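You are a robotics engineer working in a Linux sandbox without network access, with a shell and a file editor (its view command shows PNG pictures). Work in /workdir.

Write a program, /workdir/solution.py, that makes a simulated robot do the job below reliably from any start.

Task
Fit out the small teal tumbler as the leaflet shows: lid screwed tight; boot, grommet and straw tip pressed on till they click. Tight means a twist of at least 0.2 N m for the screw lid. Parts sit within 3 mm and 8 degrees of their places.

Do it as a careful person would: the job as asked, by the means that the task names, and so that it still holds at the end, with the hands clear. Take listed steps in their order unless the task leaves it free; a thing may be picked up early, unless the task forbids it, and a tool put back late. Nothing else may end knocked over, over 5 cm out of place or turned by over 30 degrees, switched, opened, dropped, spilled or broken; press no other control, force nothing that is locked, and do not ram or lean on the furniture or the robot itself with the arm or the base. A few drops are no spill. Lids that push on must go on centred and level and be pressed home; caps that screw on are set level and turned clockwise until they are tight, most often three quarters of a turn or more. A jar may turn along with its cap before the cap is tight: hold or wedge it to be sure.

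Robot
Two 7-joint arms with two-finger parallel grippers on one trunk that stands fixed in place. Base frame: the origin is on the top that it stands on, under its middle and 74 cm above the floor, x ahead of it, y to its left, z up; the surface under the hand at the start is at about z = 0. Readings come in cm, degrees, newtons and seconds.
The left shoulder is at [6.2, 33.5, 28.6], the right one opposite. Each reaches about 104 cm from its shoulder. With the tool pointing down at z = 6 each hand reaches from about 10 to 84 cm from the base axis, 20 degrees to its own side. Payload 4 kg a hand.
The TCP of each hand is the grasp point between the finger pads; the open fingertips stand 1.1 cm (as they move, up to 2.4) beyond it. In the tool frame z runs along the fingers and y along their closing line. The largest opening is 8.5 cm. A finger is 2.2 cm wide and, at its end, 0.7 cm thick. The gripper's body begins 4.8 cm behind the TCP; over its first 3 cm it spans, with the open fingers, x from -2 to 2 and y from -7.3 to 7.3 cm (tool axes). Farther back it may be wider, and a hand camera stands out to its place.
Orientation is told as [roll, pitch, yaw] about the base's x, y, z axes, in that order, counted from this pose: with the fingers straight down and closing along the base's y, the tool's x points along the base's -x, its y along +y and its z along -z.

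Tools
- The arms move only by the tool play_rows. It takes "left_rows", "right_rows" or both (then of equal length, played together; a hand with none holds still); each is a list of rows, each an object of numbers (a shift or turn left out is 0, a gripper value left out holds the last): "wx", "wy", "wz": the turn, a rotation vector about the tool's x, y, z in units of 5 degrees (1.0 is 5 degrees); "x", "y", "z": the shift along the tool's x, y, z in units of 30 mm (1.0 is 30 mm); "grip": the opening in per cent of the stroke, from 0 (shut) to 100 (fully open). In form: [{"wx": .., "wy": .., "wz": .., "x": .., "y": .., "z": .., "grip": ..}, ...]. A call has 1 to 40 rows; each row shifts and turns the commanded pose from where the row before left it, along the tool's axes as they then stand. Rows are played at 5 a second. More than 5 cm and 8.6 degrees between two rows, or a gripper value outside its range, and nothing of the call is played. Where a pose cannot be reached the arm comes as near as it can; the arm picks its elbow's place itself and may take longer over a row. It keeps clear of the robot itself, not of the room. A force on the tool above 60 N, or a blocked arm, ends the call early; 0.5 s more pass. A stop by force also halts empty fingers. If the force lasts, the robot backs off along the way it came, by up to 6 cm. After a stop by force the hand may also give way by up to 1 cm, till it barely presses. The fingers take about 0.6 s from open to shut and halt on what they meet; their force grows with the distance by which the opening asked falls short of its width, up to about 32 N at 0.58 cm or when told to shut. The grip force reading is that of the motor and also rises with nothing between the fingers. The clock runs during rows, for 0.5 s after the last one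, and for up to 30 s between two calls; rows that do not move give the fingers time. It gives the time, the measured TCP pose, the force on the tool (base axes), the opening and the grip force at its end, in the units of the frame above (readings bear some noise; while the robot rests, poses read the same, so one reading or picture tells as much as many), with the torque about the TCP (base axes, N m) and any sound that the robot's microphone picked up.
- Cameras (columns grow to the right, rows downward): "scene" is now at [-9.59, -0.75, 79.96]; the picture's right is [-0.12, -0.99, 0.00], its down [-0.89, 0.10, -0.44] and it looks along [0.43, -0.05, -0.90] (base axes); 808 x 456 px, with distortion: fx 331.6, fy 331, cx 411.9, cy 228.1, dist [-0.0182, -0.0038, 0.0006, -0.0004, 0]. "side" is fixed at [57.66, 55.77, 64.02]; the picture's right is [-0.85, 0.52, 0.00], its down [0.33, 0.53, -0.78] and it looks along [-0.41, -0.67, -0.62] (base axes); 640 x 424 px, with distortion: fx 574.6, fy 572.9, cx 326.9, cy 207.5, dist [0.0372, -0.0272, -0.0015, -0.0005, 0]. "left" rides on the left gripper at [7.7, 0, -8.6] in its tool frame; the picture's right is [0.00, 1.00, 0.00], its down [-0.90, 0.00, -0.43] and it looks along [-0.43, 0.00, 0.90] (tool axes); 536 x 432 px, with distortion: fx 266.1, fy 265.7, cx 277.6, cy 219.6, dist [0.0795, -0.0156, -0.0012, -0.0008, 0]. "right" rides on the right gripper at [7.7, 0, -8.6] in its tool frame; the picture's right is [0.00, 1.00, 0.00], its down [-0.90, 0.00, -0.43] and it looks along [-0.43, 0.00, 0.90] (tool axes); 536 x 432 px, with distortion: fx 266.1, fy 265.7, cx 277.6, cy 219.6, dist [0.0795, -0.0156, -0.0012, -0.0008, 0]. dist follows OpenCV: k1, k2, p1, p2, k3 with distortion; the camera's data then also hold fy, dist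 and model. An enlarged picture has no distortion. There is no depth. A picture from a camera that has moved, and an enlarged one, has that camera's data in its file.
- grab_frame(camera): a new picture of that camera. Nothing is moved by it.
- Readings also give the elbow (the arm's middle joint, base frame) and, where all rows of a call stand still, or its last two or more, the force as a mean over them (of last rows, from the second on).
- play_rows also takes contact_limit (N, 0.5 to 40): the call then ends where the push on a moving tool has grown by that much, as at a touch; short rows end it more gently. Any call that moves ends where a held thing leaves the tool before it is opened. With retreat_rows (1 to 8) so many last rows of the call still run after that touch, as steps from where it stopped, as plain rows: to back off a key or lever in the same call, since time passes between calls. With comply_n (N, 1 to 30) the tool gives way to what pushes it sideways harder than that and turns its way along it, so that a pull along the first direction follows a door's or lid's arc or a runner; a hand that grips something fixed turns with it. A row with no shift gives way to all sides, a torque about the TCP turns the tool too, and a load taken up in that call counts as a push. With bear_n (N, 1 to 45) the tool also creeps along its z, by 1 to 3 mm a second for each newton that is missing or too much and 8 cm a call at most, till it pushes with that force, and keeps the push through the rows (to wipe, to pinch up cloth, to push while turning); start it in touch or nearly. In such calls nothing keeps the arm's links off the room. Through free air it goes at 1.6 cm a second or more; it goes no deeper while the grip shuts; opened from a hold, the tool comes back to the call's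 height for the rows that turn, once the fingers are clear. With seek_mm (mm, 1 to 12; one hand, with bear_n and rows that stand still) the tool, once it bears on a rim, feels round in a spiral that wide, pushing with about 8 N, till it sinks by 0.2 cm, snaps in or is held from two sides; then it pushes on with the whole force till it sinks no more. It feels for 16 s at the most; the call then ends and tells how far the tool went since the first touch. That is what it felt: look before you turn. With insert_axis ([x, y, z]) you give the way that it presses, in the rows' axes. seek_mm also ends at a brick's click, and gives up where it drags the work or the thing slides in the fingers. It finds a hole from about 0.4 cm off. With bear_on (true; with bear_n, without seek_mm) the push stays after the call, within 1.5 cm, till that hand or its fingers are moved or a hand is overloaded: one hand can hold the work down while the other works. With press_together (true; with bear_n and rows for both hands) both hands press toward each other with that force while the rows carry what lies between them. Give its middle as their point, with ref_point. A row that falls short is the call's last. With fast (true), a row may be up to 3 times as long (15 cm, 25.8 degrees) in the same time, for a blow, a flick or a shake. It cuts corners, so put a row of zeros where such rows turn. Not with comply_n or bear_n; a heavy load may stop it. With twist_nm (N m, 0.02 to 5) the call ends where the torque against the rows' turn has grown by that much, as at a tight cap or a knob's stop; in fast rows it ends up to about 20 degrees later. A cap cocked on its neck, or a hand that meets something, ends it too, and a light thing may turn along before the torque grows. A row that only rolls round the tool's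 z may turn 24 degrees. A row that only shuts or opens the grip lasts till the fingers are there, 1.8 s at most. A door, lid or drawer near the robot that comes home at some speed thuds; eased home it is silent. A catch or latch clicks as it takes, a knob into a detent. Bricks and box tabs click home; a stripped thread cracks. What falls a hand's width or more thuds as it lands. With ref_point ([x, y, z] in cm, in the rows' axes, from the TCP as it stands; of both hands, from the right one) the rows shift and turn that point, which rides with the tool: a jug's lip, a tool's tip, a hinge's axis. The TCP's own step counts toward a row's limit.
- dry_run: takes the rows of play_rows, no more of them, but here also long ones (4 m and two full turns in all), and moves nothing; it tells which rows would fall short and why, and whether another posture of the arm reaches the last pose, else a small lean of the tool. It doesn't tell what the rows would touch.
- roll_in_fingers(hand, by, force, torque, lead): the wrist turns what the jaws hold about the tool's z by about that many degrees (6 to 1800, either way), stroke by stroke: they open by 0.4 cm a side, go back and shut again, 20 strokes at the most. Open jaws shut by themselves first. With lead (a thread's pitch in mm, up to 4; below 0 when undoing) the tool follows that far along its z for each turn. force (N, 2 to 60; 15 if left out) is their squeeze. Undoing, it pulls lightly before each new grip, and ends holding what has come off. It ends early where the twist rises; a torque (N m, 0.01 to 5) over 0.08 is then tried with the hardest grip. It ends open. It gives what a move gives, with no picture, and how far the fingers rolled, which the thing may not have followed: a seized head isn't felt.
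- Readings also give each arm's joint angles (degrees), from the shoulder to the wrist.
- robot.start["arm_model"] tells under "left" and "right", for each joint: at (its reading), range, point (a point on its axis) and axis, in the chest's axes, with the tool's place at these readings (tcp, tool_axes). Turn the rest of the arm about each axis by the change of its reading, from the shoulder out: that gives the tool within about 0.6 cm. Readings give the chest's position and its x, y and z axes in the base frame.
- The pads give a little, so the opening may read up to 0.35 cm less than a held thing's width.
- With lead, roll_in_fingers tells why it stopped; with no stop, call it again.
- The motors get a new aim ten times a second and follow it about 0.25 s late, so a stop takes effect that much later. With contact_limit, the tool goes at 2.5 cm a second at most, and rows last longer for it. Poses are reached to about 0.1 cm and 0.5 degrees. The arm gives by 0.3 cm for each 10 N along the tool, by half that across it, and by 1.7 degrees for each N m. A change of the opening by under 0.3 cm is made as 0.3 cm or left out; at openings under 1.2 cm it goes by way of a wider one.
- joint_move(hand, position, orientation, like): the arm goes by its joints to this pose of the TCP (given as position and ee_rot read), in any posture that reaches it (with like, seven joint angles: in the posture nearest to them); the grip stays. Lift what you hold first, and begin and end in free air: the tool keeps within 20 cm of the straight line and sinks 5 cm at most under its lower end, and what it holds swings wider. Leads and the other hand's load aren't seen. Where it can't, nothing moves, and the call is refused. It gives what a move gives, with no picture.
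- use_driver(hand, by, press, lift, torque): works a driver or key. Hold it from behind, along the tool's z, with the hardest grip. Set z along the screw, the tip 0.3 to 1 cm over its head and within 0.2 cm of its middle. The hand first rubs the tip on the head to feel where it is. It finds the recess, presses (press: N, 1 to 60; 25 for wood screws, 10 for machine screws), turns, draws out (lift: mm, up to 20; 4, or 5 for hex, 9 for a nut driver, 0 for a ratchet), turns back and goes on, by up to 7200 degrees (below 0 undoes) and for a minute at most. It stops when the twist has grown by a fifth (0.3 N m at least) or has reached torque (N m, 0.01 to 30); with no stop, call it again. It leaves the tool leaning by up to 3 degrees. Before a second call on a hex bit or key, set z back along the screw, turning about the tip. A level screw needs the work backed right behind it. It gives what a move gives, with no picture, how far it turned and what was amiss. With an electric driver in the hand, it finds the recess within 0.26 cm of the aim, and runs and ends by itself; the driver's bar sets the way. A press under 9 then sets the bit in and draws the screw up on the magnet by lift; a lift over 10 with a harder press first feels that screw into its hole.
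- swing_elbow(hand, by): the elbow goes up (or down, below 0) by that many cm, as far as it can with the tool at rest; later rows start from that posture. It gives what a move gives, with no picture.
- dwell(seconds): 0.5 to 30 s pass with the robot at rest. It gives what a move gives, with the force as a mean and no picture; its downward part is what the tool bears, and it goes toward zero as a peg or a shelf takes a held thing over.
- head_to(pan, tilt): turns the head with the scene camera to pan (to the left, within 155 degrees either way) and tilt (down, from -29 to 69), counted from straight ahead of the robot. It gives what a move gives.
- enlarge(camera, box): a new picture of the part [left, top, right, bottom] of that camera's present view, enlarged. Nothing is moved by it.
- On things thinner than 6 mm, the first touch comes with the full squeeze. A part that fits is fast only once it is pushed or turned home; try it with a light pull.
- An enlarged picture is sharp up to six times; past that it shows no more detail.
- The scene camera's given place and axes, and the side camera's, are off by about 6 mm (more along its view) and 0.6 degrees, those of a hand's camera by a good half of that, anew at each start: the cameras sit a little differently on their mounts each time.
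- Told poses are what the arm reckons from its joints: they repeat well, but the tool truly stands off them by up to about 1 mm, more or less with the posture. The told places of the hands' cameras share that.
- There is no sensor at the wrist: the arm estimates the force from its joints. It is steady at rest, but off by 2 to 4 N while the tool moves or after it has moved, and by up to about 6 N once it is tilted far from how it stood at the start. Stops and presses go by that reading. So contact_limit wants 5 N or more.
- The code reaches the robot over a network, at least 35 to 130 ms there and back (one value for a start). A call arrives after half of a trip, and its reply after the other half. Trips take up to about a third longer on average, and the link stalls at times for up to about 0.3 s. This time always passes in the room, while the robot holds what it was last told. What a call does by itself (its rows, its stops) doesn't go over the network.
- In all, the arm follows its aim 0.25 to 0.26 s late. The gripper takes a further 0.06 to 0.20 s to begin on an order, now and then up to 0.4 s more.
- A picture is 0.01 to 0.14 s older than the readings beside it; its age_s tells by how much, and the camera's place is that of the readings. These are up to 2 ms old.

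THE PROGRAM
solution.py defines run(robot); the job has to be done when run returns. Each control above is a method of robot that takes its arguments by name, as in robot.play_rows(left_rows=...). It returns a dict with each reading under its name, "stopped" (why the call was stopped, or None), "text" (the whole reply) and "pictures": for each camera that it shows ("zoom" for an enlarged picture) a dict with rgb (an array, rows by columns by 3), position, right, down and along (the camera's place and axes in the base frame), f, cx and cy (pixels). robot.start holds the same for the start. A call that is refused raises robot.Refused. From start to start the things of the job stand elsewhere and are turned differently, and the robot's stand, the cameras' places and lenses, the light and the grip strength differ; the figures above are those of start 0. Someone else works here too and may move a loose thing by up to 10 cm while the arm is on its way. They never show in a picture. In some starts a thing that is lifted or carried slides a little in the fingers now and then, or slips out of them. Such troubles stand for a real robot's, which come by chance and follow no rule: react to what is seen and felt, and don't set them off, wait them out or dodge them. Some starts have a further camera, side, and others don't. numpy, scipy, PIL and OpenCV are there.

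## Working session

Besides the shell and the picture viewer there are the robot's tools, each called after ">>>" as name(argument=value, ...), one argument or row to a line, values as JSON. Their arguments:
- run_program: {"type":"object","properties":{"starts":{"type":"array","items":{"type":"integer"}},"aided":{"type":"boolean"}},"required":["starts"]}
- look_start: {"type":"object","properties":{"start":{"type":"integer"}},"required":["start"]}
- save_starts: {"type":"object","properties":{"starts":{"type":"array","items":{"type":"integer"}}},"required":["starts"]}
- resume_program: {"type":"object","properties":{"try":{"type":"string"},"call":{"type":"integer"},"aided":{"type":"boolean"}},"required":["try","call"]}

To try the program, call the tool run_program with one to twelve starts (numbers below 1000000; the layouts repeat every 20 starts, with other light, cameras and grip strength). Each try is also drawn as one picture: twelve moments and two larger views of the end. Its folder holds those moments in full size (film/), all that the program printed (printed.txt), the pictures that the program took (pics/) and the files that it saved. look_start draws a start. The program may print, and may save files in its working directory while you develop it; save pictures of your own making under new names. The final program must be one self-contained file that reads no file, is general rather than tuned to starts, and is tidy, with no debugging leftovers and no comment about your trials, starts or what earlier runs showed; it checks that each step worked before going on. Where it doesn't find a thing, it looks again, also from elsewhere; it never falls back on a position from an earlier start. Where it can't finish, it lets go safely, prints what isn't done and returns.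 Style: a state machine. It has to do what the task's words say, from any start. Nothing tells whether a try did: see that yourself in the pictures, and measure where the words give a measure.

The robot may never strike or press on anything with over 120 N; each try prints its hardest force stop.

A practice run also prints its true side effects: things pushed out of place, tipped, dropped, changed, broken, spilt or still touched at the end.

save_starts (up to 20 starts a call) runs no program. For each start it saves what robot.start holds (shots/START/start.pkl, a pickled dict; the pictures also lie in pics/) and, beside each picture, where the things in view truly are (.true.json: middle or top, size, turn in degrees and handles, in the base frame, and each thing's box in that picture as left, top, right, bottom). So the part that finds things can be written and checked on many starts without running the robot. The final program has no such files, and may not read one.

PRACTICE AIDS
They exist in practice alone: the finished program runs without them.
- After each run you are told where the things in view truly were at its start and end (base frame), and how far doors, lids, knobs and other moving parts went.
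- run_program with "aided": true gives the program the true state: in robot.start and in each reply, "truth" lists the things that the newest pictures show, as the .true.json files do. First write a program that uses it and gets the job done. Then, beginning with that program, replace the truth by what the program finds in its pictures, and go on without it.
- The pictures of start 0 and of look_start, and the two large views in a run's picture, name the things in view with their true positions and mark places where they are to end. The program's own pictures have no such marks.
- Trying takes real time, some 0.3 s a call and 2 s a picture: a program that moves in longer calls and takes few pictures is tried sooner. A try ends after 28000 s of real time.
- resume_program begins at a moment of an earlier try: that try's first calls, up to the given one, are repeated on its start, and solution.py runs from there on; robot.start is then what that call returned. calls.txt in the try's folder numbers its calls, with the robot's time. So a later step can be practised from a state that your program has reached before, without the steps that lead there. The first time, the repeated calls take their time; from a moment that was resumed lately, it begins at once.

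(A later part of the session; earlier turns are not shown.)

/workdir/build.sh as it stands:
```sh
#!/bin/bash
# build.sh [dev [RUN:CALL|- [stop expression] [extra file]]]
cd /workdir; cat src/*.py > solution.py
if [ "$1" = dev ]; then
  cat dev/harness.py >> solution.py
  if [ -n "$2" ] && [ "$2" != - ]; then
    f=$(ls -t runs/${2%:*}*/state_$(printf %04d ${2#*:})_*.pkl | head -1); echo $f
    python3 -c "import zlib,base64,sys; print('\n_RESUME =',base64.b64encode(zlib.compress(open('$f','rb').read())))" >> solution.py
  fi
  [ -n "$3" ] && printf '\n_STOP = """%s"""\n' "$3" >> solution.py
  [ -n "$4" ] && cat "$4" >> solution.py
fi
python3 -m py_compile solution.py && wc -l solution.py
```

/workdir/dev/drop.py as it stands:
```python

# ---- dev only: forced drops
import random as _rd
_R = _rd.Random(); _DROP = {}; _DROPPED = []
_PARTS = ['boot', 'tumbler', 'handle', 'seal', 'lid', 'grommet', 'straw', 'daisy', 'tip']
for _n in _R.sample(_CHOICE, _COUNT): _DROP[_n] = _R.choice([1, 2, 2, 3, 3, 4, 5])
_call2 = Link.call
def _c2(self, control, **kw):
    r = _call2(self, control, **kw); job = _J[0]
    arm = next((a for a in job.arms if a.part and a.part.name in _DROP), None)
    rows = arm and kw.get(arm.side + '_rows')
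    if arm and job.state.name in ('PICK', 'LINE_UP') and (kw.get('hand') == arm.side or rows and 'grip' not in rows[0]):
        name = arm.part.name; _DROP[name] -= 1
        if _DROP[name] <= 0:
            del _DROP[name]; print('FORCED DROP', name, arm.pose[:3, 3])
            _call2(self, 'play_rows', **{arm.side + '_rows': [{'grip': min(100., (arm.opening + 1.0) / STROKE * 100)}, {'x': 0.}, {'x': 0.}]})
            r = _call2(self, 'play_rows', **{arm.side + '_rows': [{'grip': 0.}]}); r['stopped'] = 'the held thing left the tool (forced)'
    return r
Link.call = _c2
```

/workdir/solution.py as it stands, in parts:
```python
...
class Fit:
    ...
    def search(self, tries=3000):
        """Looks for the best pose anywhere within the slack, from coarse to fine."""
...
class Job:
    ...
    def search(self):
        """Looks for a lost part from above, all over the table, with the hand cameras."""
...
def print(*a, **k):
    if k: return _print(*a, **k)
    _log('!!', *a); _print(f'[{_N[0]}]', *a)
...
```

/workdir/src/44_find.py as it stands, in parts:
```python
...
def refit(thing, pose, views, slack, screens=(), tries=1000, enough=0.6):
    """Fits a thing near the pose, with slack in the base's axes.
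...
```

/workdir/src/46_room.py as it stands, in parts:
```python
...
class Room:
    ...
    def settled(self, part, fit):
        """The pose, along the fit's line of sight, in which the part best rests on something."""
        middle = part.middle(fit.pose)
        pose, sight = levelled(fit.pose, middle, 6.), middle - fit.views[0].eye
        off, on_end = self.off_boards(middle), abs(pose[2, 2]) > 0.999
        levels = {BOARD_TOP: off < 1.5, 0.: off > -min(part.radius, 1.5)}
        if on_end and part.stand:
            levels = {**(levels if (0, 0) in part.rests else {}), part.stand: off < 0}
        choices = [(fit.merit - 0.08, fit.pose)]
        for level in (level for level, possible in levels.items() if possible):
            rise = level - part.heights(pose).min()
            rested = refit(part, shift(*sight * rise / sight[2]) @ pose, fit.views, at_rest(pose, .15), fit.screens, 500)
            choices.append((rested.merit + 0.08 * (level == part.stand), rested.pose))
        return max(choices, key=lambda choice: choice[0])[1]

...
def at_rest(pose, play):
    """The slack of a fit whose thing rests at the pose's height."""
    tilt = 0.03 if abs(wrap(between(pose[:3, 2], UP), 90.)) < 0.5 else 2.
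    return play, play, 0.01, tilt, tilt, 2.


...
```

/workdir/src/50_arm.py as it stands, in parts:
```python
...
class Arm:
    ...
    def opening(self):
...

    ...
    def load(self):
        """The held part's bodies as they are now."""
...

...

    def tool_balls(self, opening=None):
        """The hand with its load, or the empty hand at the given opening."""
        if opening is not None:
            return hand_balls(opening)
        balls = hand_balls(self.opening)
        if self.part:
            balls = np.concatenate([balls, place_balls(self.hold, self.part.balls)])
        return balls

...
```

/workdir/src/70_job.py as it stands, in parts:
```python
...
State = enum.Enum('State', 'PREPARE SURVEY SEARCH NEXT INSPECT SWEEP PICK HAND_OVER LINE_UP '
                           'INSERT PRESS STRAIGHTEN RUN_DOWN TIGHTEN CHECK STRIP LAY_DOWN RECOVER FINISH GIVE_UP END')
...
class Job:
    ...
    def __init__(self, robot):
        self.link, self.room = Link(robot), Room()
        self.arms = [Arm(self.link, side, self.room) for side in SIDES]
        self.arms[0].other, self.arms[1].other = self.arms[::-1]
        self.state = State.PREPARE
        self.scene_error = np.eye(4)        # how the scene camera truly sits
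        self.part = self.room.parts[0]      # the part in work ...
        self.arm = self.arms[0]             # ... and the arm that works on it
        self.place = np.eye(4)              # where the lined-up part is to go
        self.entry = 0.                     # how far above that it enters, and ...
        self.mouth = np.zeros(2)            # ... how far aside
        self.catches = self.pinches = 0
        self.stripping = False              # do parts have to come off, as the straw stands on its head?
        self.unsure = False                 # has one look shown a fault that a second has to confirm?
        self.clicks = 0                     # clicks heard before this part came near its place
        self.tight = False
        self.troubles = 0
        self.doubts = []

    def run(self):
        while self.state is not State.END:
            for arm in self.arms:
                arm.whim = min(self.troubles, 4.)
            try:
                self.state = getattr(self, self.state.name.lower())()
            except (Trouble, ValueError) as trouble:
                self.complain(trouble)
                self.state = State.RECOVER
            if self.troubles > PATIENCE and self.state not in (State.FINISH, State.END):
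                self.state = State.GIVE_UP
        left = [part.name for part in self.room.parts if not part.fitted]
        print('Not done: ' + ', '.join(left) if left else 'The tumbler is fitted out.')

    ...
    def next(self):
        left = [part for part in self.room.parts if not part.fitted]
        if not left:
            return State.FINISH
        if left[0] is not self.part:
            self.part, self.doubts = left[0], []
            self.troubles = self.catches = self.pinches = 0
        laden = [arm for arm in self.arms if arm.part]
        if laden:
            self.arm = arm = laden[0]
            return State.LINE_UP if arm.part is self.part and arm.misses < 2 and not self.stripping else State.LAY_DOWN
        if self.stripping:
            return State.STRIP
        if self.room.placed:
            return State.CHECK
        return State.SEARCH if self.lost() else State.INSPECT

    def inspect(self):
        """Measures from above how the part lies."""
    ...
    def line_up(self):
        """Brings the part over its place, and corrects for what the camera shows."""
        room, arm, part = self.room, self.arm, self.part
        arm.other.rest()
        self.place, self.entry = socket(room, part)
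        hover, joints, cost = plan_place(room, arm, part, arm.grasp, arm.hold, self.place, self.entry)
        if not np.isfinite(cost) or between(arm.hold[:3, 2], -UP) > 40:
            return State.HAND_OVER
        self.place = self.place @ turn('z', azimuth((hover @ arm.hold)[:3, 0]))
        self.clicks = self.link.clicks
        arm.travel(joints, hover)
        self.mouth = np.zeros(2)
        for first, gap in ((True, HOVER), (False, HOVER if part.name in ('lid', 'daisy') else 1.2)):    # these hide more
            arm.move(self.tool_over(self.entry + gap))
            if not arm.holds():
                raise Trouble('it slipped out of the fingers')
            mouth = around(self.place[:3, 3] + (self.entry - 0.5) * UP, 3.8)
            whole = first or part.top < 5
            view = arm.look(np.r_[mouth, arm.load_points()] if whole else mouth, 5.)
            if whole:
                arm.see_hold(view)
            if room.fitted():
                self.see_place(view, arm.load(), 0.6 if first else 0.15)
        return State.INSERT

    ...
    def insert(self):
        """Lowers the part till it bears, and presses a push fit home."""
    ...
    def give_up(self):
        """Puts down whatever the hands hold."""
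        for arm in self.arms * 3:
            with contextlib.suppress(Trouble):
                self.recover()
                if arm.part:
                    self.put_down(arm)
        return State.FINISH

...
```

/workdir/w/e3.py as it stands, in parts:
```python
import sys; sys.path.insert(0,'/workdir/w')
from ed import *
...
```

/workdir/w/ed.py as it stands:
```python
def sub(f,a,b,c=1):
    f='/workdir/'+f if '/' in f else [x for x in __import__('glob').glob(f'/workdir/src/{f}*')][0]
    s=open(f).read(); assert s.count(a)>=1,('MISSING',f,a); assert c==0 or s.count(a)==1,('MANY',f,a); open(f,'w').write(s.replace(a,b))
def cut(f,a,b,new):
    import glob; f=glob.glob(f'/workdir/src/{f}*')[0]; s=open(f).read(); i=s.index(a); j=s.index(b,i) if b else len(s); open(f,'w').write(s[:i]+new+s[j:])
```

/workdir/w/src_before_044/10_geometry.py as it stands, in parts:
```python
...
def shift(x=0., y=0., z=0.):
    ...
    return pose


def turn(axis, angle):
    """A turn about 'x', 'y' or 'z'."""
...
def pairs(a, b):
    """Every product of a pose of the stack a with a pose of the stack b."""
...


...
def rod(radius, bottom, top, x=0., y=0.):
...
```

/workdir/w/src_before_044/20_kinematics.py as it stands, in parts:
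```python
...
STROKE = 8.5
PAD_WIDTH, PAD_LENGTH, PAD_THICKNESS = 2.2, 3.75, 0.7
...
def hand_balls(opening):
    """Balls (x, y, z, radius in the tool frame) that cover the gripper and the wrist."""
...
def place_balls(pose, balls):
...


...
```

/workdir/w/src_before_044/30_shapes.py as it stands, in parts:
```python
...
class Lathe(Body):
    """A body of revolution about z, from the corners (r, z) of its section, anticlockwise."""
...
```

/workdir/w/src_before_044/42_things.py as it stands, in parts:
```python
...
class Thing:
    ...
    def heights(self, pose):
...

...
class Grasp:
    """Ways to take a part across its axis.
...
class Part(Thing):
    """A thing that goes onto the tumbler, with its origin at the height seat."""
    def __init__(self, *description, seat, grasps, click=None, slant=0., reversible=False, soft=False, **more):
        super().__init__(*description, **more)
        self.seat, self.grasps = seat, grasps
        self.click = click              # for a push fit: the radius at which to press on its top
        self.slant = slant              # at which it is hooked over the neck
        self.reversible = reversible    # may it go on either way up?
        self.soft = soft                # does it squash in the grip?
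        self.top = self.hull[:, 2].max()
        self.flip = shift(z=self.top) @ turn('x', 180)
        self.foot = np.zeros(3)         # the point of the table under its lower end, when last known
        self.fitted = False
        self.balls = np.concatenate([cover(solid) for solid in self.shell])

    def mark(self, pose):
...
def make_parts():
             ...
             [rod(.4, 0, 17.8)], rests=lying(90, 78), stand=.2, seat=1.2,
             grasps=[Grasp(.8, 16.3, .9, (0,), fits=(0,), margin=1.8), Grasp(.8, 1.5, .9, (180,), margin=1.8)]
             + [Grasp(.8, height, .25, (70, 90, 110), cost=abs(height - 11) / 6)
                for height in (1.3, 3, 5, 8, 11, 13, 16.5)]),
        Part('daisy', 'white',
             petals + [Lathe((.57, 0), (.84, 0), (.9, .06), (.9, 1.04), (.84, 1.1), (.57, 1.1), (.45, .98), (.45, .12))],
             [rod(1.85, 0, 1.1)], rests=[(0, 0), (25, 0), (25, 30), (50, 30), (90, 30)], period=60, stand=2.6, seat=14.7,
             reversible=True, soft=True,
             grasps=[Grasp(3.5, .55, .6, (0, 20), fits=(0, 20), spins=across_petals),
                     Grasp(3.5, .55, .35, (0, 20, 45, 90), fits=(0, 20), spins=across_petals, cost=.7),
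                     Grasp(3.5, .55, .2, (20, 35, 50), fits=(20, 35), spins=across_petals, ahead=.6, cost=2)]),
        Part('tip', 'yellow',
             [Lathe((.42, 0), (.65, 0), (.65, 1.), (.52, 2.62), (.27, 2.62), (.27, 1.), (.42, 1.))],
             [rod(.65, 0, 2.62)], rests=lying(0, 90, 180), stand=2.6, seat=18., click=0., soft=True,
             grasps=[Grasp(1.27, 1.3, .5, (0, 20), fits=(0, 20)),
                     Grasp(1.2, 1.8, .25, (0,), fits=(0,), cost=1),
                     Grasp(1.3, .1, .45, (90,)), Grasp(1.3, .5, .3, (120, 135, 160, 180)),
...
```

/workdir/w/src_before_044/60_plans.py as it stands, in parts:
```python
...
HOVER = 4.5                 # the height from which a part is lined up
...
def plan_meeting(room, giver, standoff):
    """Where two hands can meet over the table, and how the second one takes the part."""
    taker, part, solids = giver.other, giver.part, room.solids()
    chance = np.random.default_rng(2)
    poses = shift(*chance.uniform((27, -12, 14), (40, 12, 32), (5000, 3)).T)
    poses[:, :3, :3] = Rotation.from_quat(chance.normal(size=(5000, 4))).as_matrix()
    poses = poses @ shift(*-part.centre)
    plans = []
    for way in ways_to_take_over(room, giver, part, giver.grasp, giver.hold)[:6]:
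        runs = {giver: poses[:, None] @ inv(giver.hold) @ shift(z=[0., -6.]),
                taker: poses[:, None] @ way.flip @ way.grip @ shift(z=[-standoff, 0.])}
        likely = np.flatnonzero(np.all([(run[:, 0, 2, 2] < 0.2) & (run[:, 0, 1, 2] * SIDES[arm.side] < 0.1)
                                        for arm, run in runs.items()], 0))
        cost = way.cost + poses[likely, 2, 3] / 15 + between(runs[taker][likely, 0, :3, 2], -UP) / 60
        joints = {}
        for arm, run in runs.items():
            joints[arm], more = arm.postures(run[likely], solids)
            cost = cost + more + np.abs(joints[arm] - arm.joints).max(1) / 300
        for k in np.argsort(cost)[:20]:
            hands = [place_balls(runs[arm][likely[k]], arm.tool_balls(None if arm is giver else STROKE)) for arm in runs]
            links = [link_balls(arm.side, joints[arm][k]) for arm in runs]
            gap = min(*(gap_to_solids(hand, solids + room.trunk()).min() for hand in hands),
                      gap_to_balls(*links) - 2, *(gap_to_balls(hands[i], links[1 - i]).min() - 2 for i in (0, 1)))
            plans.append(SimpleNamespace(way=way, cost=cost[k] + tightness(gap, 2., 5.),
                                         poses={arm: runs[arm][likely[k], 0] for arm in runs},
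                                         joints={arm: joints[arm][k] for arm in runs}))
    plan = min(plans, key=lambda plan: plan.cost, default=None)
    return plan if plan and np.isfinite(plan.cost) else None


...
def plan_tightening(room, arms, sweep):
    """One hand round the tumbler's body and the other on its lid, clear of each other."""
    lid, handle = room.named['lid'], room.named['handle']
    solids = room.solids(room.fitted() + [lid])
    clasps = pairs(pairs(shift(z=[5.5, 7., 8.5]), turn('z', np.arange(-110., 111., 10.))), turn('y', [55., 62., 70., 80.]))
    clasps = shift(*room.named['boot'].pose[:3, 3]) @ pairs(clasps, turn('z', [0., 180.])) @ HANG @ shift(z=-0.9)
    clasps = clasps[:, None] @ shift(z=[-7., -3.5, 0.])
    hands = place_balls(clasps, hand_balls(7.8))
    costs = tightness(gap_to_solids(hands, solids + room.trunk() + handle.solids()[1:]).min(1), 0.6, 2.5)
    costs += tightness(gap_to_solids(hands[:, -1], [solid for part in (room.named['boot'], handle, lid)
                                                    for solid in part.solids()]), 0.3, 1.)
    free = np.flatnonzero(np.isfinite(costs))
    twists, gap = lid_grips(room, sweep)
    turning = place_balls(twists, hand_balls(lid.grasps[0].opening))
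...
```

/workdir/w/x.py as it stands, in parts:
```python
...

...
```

```bash
cd /workdir; cat src/00_head.py src/10_geometry.py src/20_kinematics.py src/30_shapes.py; ./build.sh; awk 'length>120{print FILENAME": "FNR": "length}' src/*.py
```

```text
"""Fits out the teal tumbler as its leaflet shows."""
import contextlib
import copy
import enum
import functools
import itertools
import warnings
from types import SimpleNamespace

import cv2
import numpy as np
from numpy.linalg import inv, norm
from scipy.sparse.csgraph import dijkstra
from scipy.spatial import cKDTree
from scipy.spatial.transform import Rotation


class Trouble(Exception):
    """A step went wrong and has to be begun anew."""


# --------------------------------------------------------------------------- geometry
# A pose is a 4 x 4 matrix, or a stack of them. Lengths are in cm, angles in degrees.

UP = np.array([0., 0., 1.])
HANG = np.diag([-1., 1., -1., 1.])      # the tool, fingers down, at roll = pitch = yaw = 0


def unit(v):
    v = np.asarray(v, float)
    return v / np.maximum(norm(v, axis=-1, keepdims=True), 1e-9)


def shift(x=0., y=0., z=0.):
    x, y, z = np.broadcast_arrays(x, y, z)
    pose = np.tile(np.eye(4), x.shape + (1, 1))
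    pose[..., :3, 3] = np.stack([x, y, z], -1)
    return pose


def turn(axis, angle):
    """A turn about 'x', 'y' or 'z'."""
    angle = np.radians(angle)
    i, j = {'x': (1, 2), 'y': (2, 0), 'z': (0, 1)}[axis]
    pose = np.tile(np.eye(4), np.shape(angle) + (1, 1))
    pose[..., i, i] = pose[..., j, j] = np.cos(angle)
    pose[..., j, i] = np.sin(angle)
    pose[..., i, j] = -np.sin(angle)
    return pose


def nudge(step):
    """The pose made of a shift (step[:3]) and a rotation vector in radians (step[3:])."""
    pose = shift(*step[:3])
    pose[:3, :3] = Rotation.from_rotvec(step[3:]).as_matrix()
    return pose


def frame(origin, z, x=(1., 0.01, 0.02)):
    """The pose at origin with this z axis, and its x axis as near to x as can be."""
    z = unit(z)
    y = unit(np.cross(z, x))
    pose = shift(*origin)
    pose[:3, :3] = np.column_stack([np.cross(y, z), y, z])
    return pose


def carry(pose, points):
    """Points (n x 3) given in the frame of each pose, in the outer frame."""
    return points @ np.swapaxes(pose[..., :3, :3], -1, -2) + pose[..., None, :3, 3]


def pairs(a, b):
    """Every product of a pose of the stack a with a pose of the stack b."""
    return (np.reshape(a, (-1, 1, 4, 4)) @ np.reshape(b, (1, -1, 4, 4))).reshape(-1, 4, 4)


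def between(a, b):
    """The angle between two directions."""
    return np.degrees(np.arccos(np.clip(np.sum(unit(a) * unit(b), -1), -1, 1)))


def azimuth(v):
    return np.degrees(np.arctan2(v[..., 1], v[..., 0]))


def wrap(angle, period=360.):
    return (angle + period / 2) % period - period / 2


class Solid:
    """A box, or a cylinder about z, that the arms keep clear of."""

    def __init__(self, pose, half_size, cylinder=False):
        self.pose, self.half, self.cylinder = pose, np.array(half_size, float), cylinder

    def distance(self, points):
        local = np.abs((points - self.pose[:3, 3]) @ self.pose[:3, :3])
        if self.cylinder:
            local = np.stack([np.hypot(local[..., 0], local[..., 1]), local[..., 2]], -1)
        over = local - self.half
        return norm(np.maximum(over, 0), axis=-1) + np.minimum(over.max(-1), 0)

    def moved(self, pose):
        return Solid(pose @ self.pose, self.half, self.cylinder)


def rod(radius, bottom, top, x=0., y=0.):
    return Solid(shift(x, y, (bottom + top) / 2), (radius, (top - bottom) / 2), cylinder=True)


# --------------------------------------------------------------------------- the arms' build

SIDES = {'left': 1., 'right': -1.}
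UPPER_ARM, FOREARM, HAND = 42.08, 31.45, 30.95
JOINT_RANGE = np.array([175., 126., 175., 145., 175., 117., 175.])
JOINT_RESERVE = np.array([25., 15., 25., 8., 25., 12., 25.])
SWINGS = np.arange(-45., 76., 15.)      # of the elbow, outward about the shoulder-wrist line
STROKE = 8.5
PAD_WIDTH, PAD_LENGTH, PAD_THICKNESS = 2.2, 3.75, 0.7


def shoulder(side):
    return np.array([6., 33. * SIDES[side], 28.58])


def forward(side, joints):
    """Elbow, wrist and tool pose for joint angles."""
    s, q = SIDES[side], np.moveaxis(joints, -1, 0)
    upper = shift(*shoulder(side)) @ turn('z', -s * q[0]) @ turn('y', q[1])
    upper = upper @ shift(0, 1.18 * s, UPPER_ARM)
    fore = upper @ turn('z', s * q[2]) @ turn('y', q[3]) @ shift(0, -1.28 * s, FOREARM)
    tool = fore @ turn('z', s * q[4]) @ turn('y', q[5]) @ turn('z', s * q[6] + 180)
    return upper[..., :3, 3], fore[..., :3, 3], tool @ shift(z=HAND)


def inverse(side, tool, swing):
    """Joint angles, elbow up, for tool poses and swings of the elbow."""
    s, swing = SIDES[side], np.radians(swing)[..., None]
    wrist = tool[..., :3, 3] - HAND * tool[..., :3, 2] - shoulder(side) + 0 * swing
    reach = wrist
    for _ in range(3):
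        along = unit(reach)
        length = np.clip(norm(reach, axis=-1, keepdims=True),
                         15., UPPER_ARM + FOREARM - 0.01)
        lift = np.arccos((UPPER_ARM ** 2 + length ** 2 - FOREARM ** 2) / (2 * UPPER_ARM * length))
        up = unit(UP - along * along[..., 2:])
        across = np.cos(swing) * up + np.sin(swing) * s * np.cross(up, along)
        upper = np.cos(lift) * along + np.sin(lift) * across
        q1, q2 = azimuth(upper), between(upper, UP)
        first = turn('z', q1) @ turn('y', q2)
        fore = np.einsum('...ji,...j->...i', first[..., :3, :3], along * length - UPPER_ARM * upper)
        q3, q4 = azimuth(fore), between(fore, UP)
        second = first @ turn('z', q3) @ turn('y', q4)
        reach = wrist - 1.18 * s * first[..., :3, 1] + 1.28 * s * second[..., :3, 1]
    rest = np.swapaxes(second[..., :3, :3], -1, -2) @ tool[..., :3, :3]
    q5, q6 = azimuth(rest[..., 2]), between(rest[..., 2], UP)
    q7 = np.degrees(np.arctan2(-rest[..., 2, 1], rest[..., 2, 0]))
    return np.stack([-s * q1, q2, s * q3, q4, s * q5, q6, s * q7], -1)


def strain(joints):
    """A cost that grows toward the joints' stops and the singular postures."""
    room = JOINT_RANGE - np.abs(joints)
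    cost = np.sum(np.maximum(0, 1 - room / JOINT_RESERVE) ** 2, -1)
    for joint, least in ((1, 25.), (3, 45.), (5, 20.)):
        cost = cost + 2 * np.maximum(0, 1 - joints[..., joint] / least) ** 2
    return np.where((room.min(-1) < 2) | (joints[..., 3] < 15), np.inf, cost)


def fingertip(opening):
    """How far the fingertips stand beyond the TCP."""
    return 1.1 + 5.715 * (np.sqrt(1 - (opening / 11.43 - 0.1) ** 2) - 0.766)


def hand_balls(opening):
    """Balls (x, y, z, radius in the tool frame) that cover the gripper and the wrist."""
    h, e = opening / 2, fingertip(opening)
    finger = [(x, h + 0.35, e - 0.35, 0.36) for x in (-0.75, 0., 0.75)]
    finger += [(x, h + 0.7, e - back, 0.7) for x in (-0.45, 0.45) for back in (1.2, 2.2, 3.2)]
    for x in (-0.7, 0.7):
        finger += [(x, h + 0.6, e - 5., 1.2), (x, h + 2., e - 4.9, 1.2), (x, 5.9, -7.6, 1.3),
                   (x, h / 2 + 3.9, e / 2 - 6.2, 1.2), (x, 2.3, -7.5, 2.2)]
    body = [(0, 0, -11.5, 4.), (0, 0, -15.5, 4.2), (0, 0, -20, 4.3), (0, 0, -25.5, 4.7),
            (0, 0, -HAND, 5.), (8.3, 0, -11.2, 2.2), (5.3, 0, -13, 1.2), (-4.4, 0, -11.4, 2.4)]
    body += [(6.6, y, -17, 2.3) for y in (-3, 0, 3)]
    return np.array(finger + [(x, -y, z, r) for x, y, z, r in finger] + body)


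def link_balls(side, joints):
    """Balls (base frame) that cover the upper arm and the forearm."""
    elbow, wrist, _ = forward(side, joints)
    centres = [shoulder(side) + (elbow - shoulder(side)) * t for t in (0.2, 0.4, 0.6, 0.8, 1.)]
    centres += [elbow + (wrist - elbow) * t for t in (0.2, 0.4, 0.6, 0.8)]
    centres = np.stack(centres, -2)
    return np.concatenate([centres, np.full(centres.shape[:-1] + (1,), 5.3)], -1)


def place_balls(pose, balls):
    centres = carry(pose, balls[:, :3])
    return np.concatenate([centres, np.broadcast_to(balls[:, 3:], centres.shape[:-1] + (1,))], -1)


def gap_to_solids(balls, solids):
    gap = balls[..., 2]
    for solid in solids:
        gap = np.minimum(gap, solid.distance(balls[..., :3]))
    return np.min(gap - balls[..., 3], -1)


def gap_to_balls(balls, others):
    a, b = balls[..., :3], others[..., :3]
    square = (np.sum(a * a, -1)[..., :, None] + np.sum(b * b, -1)[..., None, :]
              - 2 * a @ np.swapaxes(b, -1, -2))
    gap = np.sqrt(np.maximum(square, 0)) - balls[..., :, None, 3] - others[..., None, :, 3]
    return gap.min((-1, -2))


# --------------------------------------------------------------------------- shapes as a camera sees them
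# A body gives its outline from an eye as rows of: point (3), tangent (3), outward normal (3),
# weight. It also tells which points it hides from that eye.

def spin(section, angles):
    """Vectors (r, z) of a section, turned about z."""
    return np.column_stack([section[:, 0] * np.cos(angles), section[:, 0] * np.sin(angles), section[:, 1]])


def share_out(counts):
    """For so many samples on each piece: every sample's piece, and its place (0 to 1) along it."""
    piece = np.repeat(np.arange(len(counts)), counts)
    return piece, (np.arange(len(piece)) % counts[piece] + 0.5) / counts[piece]


class Body:
    pose, back = np.eye(4), np.eye(3)

    def moved(self, pose):
        body = copy.copy(self)
        body.pose = pose @ self.pose
        body.back = inv(body.pose[:3, :3].T)
        return body

    def local(self, points):
        return (points - self.pose[:3, 3]) @ self.back

    def rows(self, points, tangents, normals, weights):
        turned = self.pose[:3, :3].T
        return np.column_stack([carry(self.pose, points), tangents @ turned, normals @ turned, weights])

    def hides(self, points, eye):
        return np.zeros(len(points), bool)


class Wires(Body):
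    """Lines on a body that hides nothing; each is a list of corners."""

    def __init__(self, lines):
        self.starts = np.concatenate([line[:-1] for line in lines], dtype=float)
        self.ways = np.concatenate([np.diff(line, axis=0) for line in lines], dtype=float)

    def sample(self, spacing):
        k, along = share_out((norm(self.ways, axis=1) / spacing).astype(int) + 1)
        return k, self.starts[k] + along[:, None] * self.ways[k], unit(self.ways[k])

    def outline(self, eye, spacing):
        k, points, tangents = self.sample(spacing)
        return self.rows(points, tangents, 0 * points, np.ones(len(k)))


class Block(Wires):
    """A box about the origin."""

    def __init__(self, *half_size):
        self.half = np.array(half_size)
        axes = np.eye(3)
        self.faces = np.array([(a * axes[k - 1], b * axes[k - 2])
                               for k in range(3) for a in (-1, 1) for b in (-1, 1)])
        super().__init__([[(f + g + end * np.cross(f, g)) * self.half for end in (-1, 1)] for f, g in self.faces])

    def outline(self, eye, spacing):
        k, points, tangents = self.sample(spacing)
        facing = np.einsum('nij,nj->ni', self.faces[k], self.local(eye) - points) > 0
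        weights = np.where(facing.all(1), 0.5, 1.)
        return self.rows(points, tangents, unit(self.faces[k].sum(1)), weights)[facing.any(1)]

    def skin(self, spacing):
        """Points spread over the top, a hair above it."""
        x, y = np.meshgrid(*(np.arange(spacing / 2 - half, half, spacing) for half in self.half[:2]))
        return carry(self.pose, np.column_stack([x.ravel(), y.ravel(), np.full(x.size, self.half[2] + 0.02)]))

    def hides(self, points, eye):
        start = self.local(points)
        way = self.local(eye) - start + 1e-9
        near, far = np.sort([(-self.half - start) / way, (self.half - start) / way], 0)
        return np.maximum(near.max(-1), 0) < np.minimum(far.min(-1), 1)


class Lathe(Body):
    """A body of revolution about z, from the corners (r, z) of its section, anticlockwise."""

    def __init__(self, *corners):
        self.corners = np.array(corners, float)
        self.sides = np.roll(self.corners, -1, 0) - self.corners
        self.lengths = norm(self.sides, axis=1)
        self.normals = unit(self.sides[:, ::-1] * [1, -1])
        self.bends = between(np.roll(self.normals, 1, 0), self.normals)

    def outline(self, eye, spacing):
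        eye = self.local(eye)
        return np.concatenate([self._rims(eye, spacing), self._flanks(eye, spacing)])

    def _rims(self, eye, spacing):
        radii = self.corners[:, 0]
        counts = np.clip(2 * np.pi * radii / spacing, 12, 120) * (radii > 0) * (self.bends > 25)
        k, angles = share_out(counts.astype(int))
        angles = 2 * np.pi * angles
        sight = np.column_stack([eye[0] * np.cos(angles) + eye[1] * np.sin(angles), eye[2] + 0 * angles])
        before, after = (np.sum((sight - self.corners[k]) * self.normals[side], 1) > 0 for side in (k - 1, k))
        weights = np.where(before != after, 1., np.minimum(0.6, self.bends[k] / 130))
        tangents = np.column_stack([-np.sin(angles), np.cos(angles), 0 * angles])
        normals = spin(unit(self.normals[k - 1] + self.normals[k]), angles)
        return self.rows(spin(self.corners[k], angles), tangents, normals, weights)[before | after]

    def _flanks(self, eye, spacing):
        (r, z), (out, up) = self.corners.T, self.normals.T
        cosine = (r - up / np.maximum(out, 0.3) * (eye[2] - z)) / max(np.hypot(*eye[:2]), 1e-6)
        counts = (self.lengths / spacing + 0.5) * (out > 0.3) * (np.abs(cosine) < 1)
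        k, along = (np.tile(values, 2) for values in share_out(counts.astype(int)))
        angles = np.arctan2(eye[1], eye[0]) + np.repeat([-1, 1], len(k) // 2) * np.arccos(cosine[k])
        return self.rows(spin(self.corners[k] + along[:, None] * self.sides[k], angles),
                         spin(unit(self.sides[k]), angles), spin(self.normals[k], angles), np.ones(len(k)))

    def skin(self, spacing):
        """Points spread evenly over the surface, a hair above it."""
        k, along = share_out((self.lengths / spacing + 0.8).astype(int))
        rings = self.corners[k] + along[:, None] * self.sides[k] + 0.02 * self.normals[k]
        k, angles = share_out((2 * np.pi * np.abs(rings[:, 0]) / spacing).astype(int))
        return carry(self.pose, spin(rings[k], 2 * np.pi * angles))

    def hides(self, points, eye):
        start = self.local(points)[:, None]
        way = self.local(eye) - start
        rise = np.where(np.abs(self.sides[:, 1]) < 1e-3, 1e-3, self.sides[:, 1])
        height = (start[..., 2] - self.corners[:, 1]) / rise
        climb = way[..., 2] / rise
        radius, growth = self.corners[:, 0] + height * self.sides[:, 0], climb * self.sides[:, 0]
        a = np.sum(way[..., :2] ** 2, -1) - growth ** 2
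        b = np.sum(way[..., :2] * start[..., :2], -1) - radius * growth
        square = b * b - a * (np.sum(start[..., :2] ** 2, -1) - radius ** 2)
        hidden = np.zeros(len(points), bool)
        for sign in (-1, 1):
            t = (sign * np.sqrt(np.abs(square)) - b) / np.where(a == 0, 1e-9, a)
            share = height + t * climb
            hidden |= np.any((square > 0) & (t > 0) & (t < 1) & (share >= 0) & (share <= 1), 1)
        return hidden


def drum(radius, bottom, top):
    return Lathe((0, bottom), (radius, bottom), (radius, top), (0, top))


def tube(radius, *corners):
    return [drum(radius, 0, norm(b - a)).moved(frame(a, b - a))
            for a, b in zip(np.array(corners), np.array(corners[1:]))]


def moved(bodies, pose):
    return [body.moved(pose) for body in bodies]


def in_sight(points, eye, bodies):
    seen = np.ones(len(points), bool)
    for body in bodies:
        seen[seen] = ~body.hides(points[seen], eye)
    return seen


def pad_edges(opening):
    """The edges of the finger pads that the hand's own camera sees, in the tool frame."""
    half, end, radius = 1.09, fingertip(opening), 0.47
    arc = np.radians([0, 25, 50, 70, 90])
    nose = list(zip(half - radius + radius * np.cos(arc), end - radius + radius * np.sin(arc)))
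    root = end - PAD_LENGTH
    face = [(half, root)] + nose + [(-x, z) for x, z in nose[::-1]] + [(-half, root)]
    lines = []
    for side in (-1, 1):
        inner, seam, outer = side * (opening / 2 + np.array([0.01, 0.17, 0.67]))
        lines += [[(x, inner, z) for x, z in face],
                  [(half, seam, root), (half, seam, end - radius)],
                  [(half, outer, root), (half, outer, end - radius)],
                  [(half, seam, root), (half, outer, root)],
                  [(nose[1][0], y, nose[1][1]) for y in (inner, outer)]]
    return Wires(lines)


def finger_blocks(opening):
    """Boxes that hide about as much as the fingers do, in the tool frame."""
    links = ((0.33, 1.87, (1.1, 0.33, 1.87)), (0.95, 2.8, (0.8, 0.35, 2.2)), (1.6, 6.5, (1.9, 1.5, 2.7)))
    return [Block(*half).moved(shift(0, side * (opening / 2 + out), fingertip(opening) - back))
            for side in (-1, 1) for out, back, half in links]


2516 solution.py
src/42_things.py: 163: 121
src/42_things.py: 164: 121
src/46_room.py: 278: 121
src/60_plans.py: 215: 121
src/60_plans.py: 267: 123
src/70_job.py: 272: 121
```

```bash
cd /workdir; cat > w/lint.py <<'E'
import ast,collections,re
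src=open('/workdir/solution.py').read(); t=ast.parse(src)
loads=collections.Counter()
for n in ast.walk(t):
    if isinstance(n,ast.Name) and isinstance(n.ctx,ast.Load): loads[n.id]+=1
    if isinstance(n,ast.Attribute) and isinstance(n.ctx,ast.Load): loads[n.attr]+=1
states=set(re.search(r"enum.Enum\('State', (.*?)\)",src,re.S)[1].replace("'",' ').lower().split())
for n in ast.walk(t):
    if isinstance(n,(ast.FunctionDef,ast.ClassDef)) and not loads[n.name] and n.name not in states and not n.name.startswith('__'): print('unused def',n.name,n.lineno)
    if isinstance(n,ast.Attribute) and isinstance(n.ctx,ast.Store) and not loads[n.attr]: print('unused attr',n.attr,n.lineno)
    if isinstance(n,(ast.Import,ast.ImportFrom)):
        for a in n.names:
            if not loads[a.asname or a.name]: print('unused import',a.name)
    if isinstance(n,ast.FunctionDef):
        used={m.id for m in ast.walk(n) if isinstance(m,ast.Name) and isinstance(m.ctx,ast.Load)}
        for a in n.args.args+n.args.kwonlyargs:
            if a.arg not in used and a.arg not in('self','_'): print('unused arg',n.name,a.arg,n.lineno)
        for m in ast.walk(n):
            if isinstance(m,ast.Name) and isinstance(m.ctx,ast.Store) and m.id not in used and m.id!='_': print('unused local',n.name,m.id,m.lineno)
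for n in t.body:
    if isinstance(n,ast.Assign):
        for m in ast.walk(n):
            if isinstance(m,ast.Name) and isinstance(m.ctx,ast.Store) and not loads[m.id]: print('unused const',m.id)
for i,l in enumerate(src.splitlines(),1):
    if len(l)>120 or l!=l.rstrip(): print('line',i,len(l),l[:60])
E
python3 w/lint.py
```

```text
unused arg hides eye 250
unused arg outline eye 265
unused const PAD_WIDTH
line 784 121              petals + [Lathe((.57, 0), (.84, 0), (.9, .06), 
line 785 121              [rod(1.85, 0, 1.1)], rests=[(0, 0), (25, 0), (2
line 1208 121             rested = refit(part, shift(*sight * rise / sight
line 1817 121             hands = [place_balls(runs[arm][likely[k]], arm.t
line 1869 123     clasps = pairs(pairs(shift(z=[5.5, 7., 8.5]), turn('z', 
line 2166 121         for first, gap in ((True, HOVER), (False, HOVER if p
```

```bash
cd /workdir; grep -n "troubles" dev/*.py; cat > w/e4.py <<'E'
import sys; sys.path.insert(0,'/workdir/w')
from ed import *
sub('00','''    """A step went wrong and has to be begun anew."""

''','''    """A step went wrong and has to be begun anew."""


SETBACKS = (Trouble, ValueError)        # the latter where a search or a plan has nothing to choose from

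''')
sub('20',"PAD_WIDTH, PAD_LENGTH, PAD_THICKNESS = 2.2, 3.75, 0.7","PAD_LENGTH, PAD_THICKNESS = 3.75, 0.7")
sub('42',"""    return [
        Part('boot'""","""    hub = Lathe((.57, 0), (.84, 0), (.9, .06), (.9, 1.04), (.84, 1.1), (.57, 1.1), (.45, .98), (.45, .12))
    return [
        Part('boot'""")
cut('42',"             petals + [Lathe((.57","             grasps=[Grasp(3.5, .55, .6","""             petals + [hub],
             [rod(1.85, 0, 1.1)], rests=[(0, 0), (25, 0), (25, 30), (50, 30), (90, 30)], period=60, stand=2.6,
             seat=14.7, reversible=True, soft=True,
""")
sub('42',"""        self.fitted = False
""","""        self.fitted = False
        self.troubles = 0
""")
sub('46',"""            rise = level - part.heights(pose).min()
            rested = refit(part, shift(*sight * rise / sight[2]) @ pose, fit.views, at_rest(pose, .15), fit.screens, 500)
""","""            guess = shift(*sight * (level - part.heights(pose).min()) / sight[2]) @ pose
            rested = refit(part, guess, fit.views, at_rest(pose, .15), fit.screens, 500)
""")
sub('60',"""            hands = [place_balls(runs[arm][likely[k]], arm.tool_balls(None if arm is giver else STROKE)) for arm in runs]
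""","""            hands = [place_balls(runs[giver][likely[k]], giver.tool_balls()),
                     place_balls(runs[taker][likely[k]], hand_balls(STROKE))]
""")
sub('50',"""    def tool_balls(self, opening=None):
        \"\"\"The hand with its load, or the empty hand at the given opening.\"\"\"
        if opening is not None:
            return hand_balls(opening)
""","""    def tool_balls(self):
        \"\"\"The hand with its load.\"\"\"
""")
sub('60',"""    clasps = pairs(pairs(shift(z=[5.5, 7., 8.5]), turn('z', np.arange(-110., 111., 10.))), turn('y', [55., 62., 70., 80.]))
""","""    clasps = pairs(shift(z=[5.5, 7., 8.5]), turn('z', np.arange(-110., 111., 10.)))
    clasps = pairs(clasps, turn('y', [55., 62., 70., 80.]))
""")
sub('70',"""        for first, gap in ((True, HOVER), (False, HOVER if part.name in ('lid', 'daisy') else 1.2)):    # these hide more
""","""        near = HOVER if part.name in ('lid', 'daisy') else 1.2      # from closer by, these would hide their place
        for first, gap in ((True, HOVER), (False, near)):
""")
sub('70',"        self.troubles = 0\n        self.doubts = []\n","        self.doubts = []                    # the ways of taking the part that have been tried\n")
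sub('70',"self.troubles = self.catches = self.pinches = 0","self.catches = self.pinches = 0")
sub('70',"self.troubles","self.part.troubles",0)
sub('70',"except (Trouble, ValueError) as trouble","except SETBACKS as trouble")
sub('70',"contextlib.suppress(Trouble)","contextlib.suppress(*SETBACKS)",0)
E
python3 w/e4.py; grep -n "troubles\|tool_balls(" src/*.py dev/*.py; ./build.sh; python3 w/lint.py
```

```text
src/42_things.py:79:        self.troubles = 0
src/50_arm.py:136:    def tool_balls(self):
src/50_arm.py:144:        return np.concatenate([place_balls(self.pose, self.tool_balls()),
src/50_arm.py:164:        tool = place_balls(forward(self.side, joints)[2], self.tool_balls())
src/50_arm.py:344:            balls = place_balls(self.pose, self.tool_balls())
src/60_plans.py:215:            hands = [place_balls(runs[giver][likely[k]], giver.tool_balls()),
src/60_plans.py:241:    gap = gap_to_solids(place_balls(shift(z=2.) @ tools, arm.tool_balls()), solids + room.trunk())
src/70_job.py:7:PATIENCE = 12               # troubles with one part before the job is given up
src/70_job.py:37:                arm.whim = min(self.part.troubles, 4.)
src/70_job.py:43:            if self.part.troubles > PATIENCE and self.state not in (State.FINISH, State.END):
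src/70_job.py:50:        self.part.troubles += 1
src/70_job.py:66:        self.link.call('head_to', pan=HEAD_PANS[self.part.troubles % len(HEAD_PANS)], tilt=64)
src/70_job.py:232:        gaps = gap_to_solids(place_balls(steps @ arm.pose, arm.tool_balls()), self.room.solids([arm.part]))
src/70_job.py:344:        self.part.troubles += not self.room.placed
src/70_job.py:573:        self.part.troubles += 1
2521 solution.py
unused arg hides eye 253
unused arg outline eye 268
```

```bash
cd /workdir; cat > w/e5.py <<'E'
import sys; sys.path.insert(0,'/workdir/w')
from ed import *
sub('70',"""        self.part.troubles += not self.room.placed
        return State.CHECK if self.room.placed else State.INSPECT
""","""        if self.room.placed:
            return State.CHECK
        part.troubles += 1          # the boot is moved about only so often
        return State.INSPECT
""")
E
python3 w/e5.py; (echo "_CHOICE = ['boot','tumbler','handle','seal','lid','grommet','straw','daisy','tip']; _COUNT = 3"; cat dev/drop.py) > w/x.py; ./build.sh dev - "" w/x.py
```

```text
2667 solution.py
```

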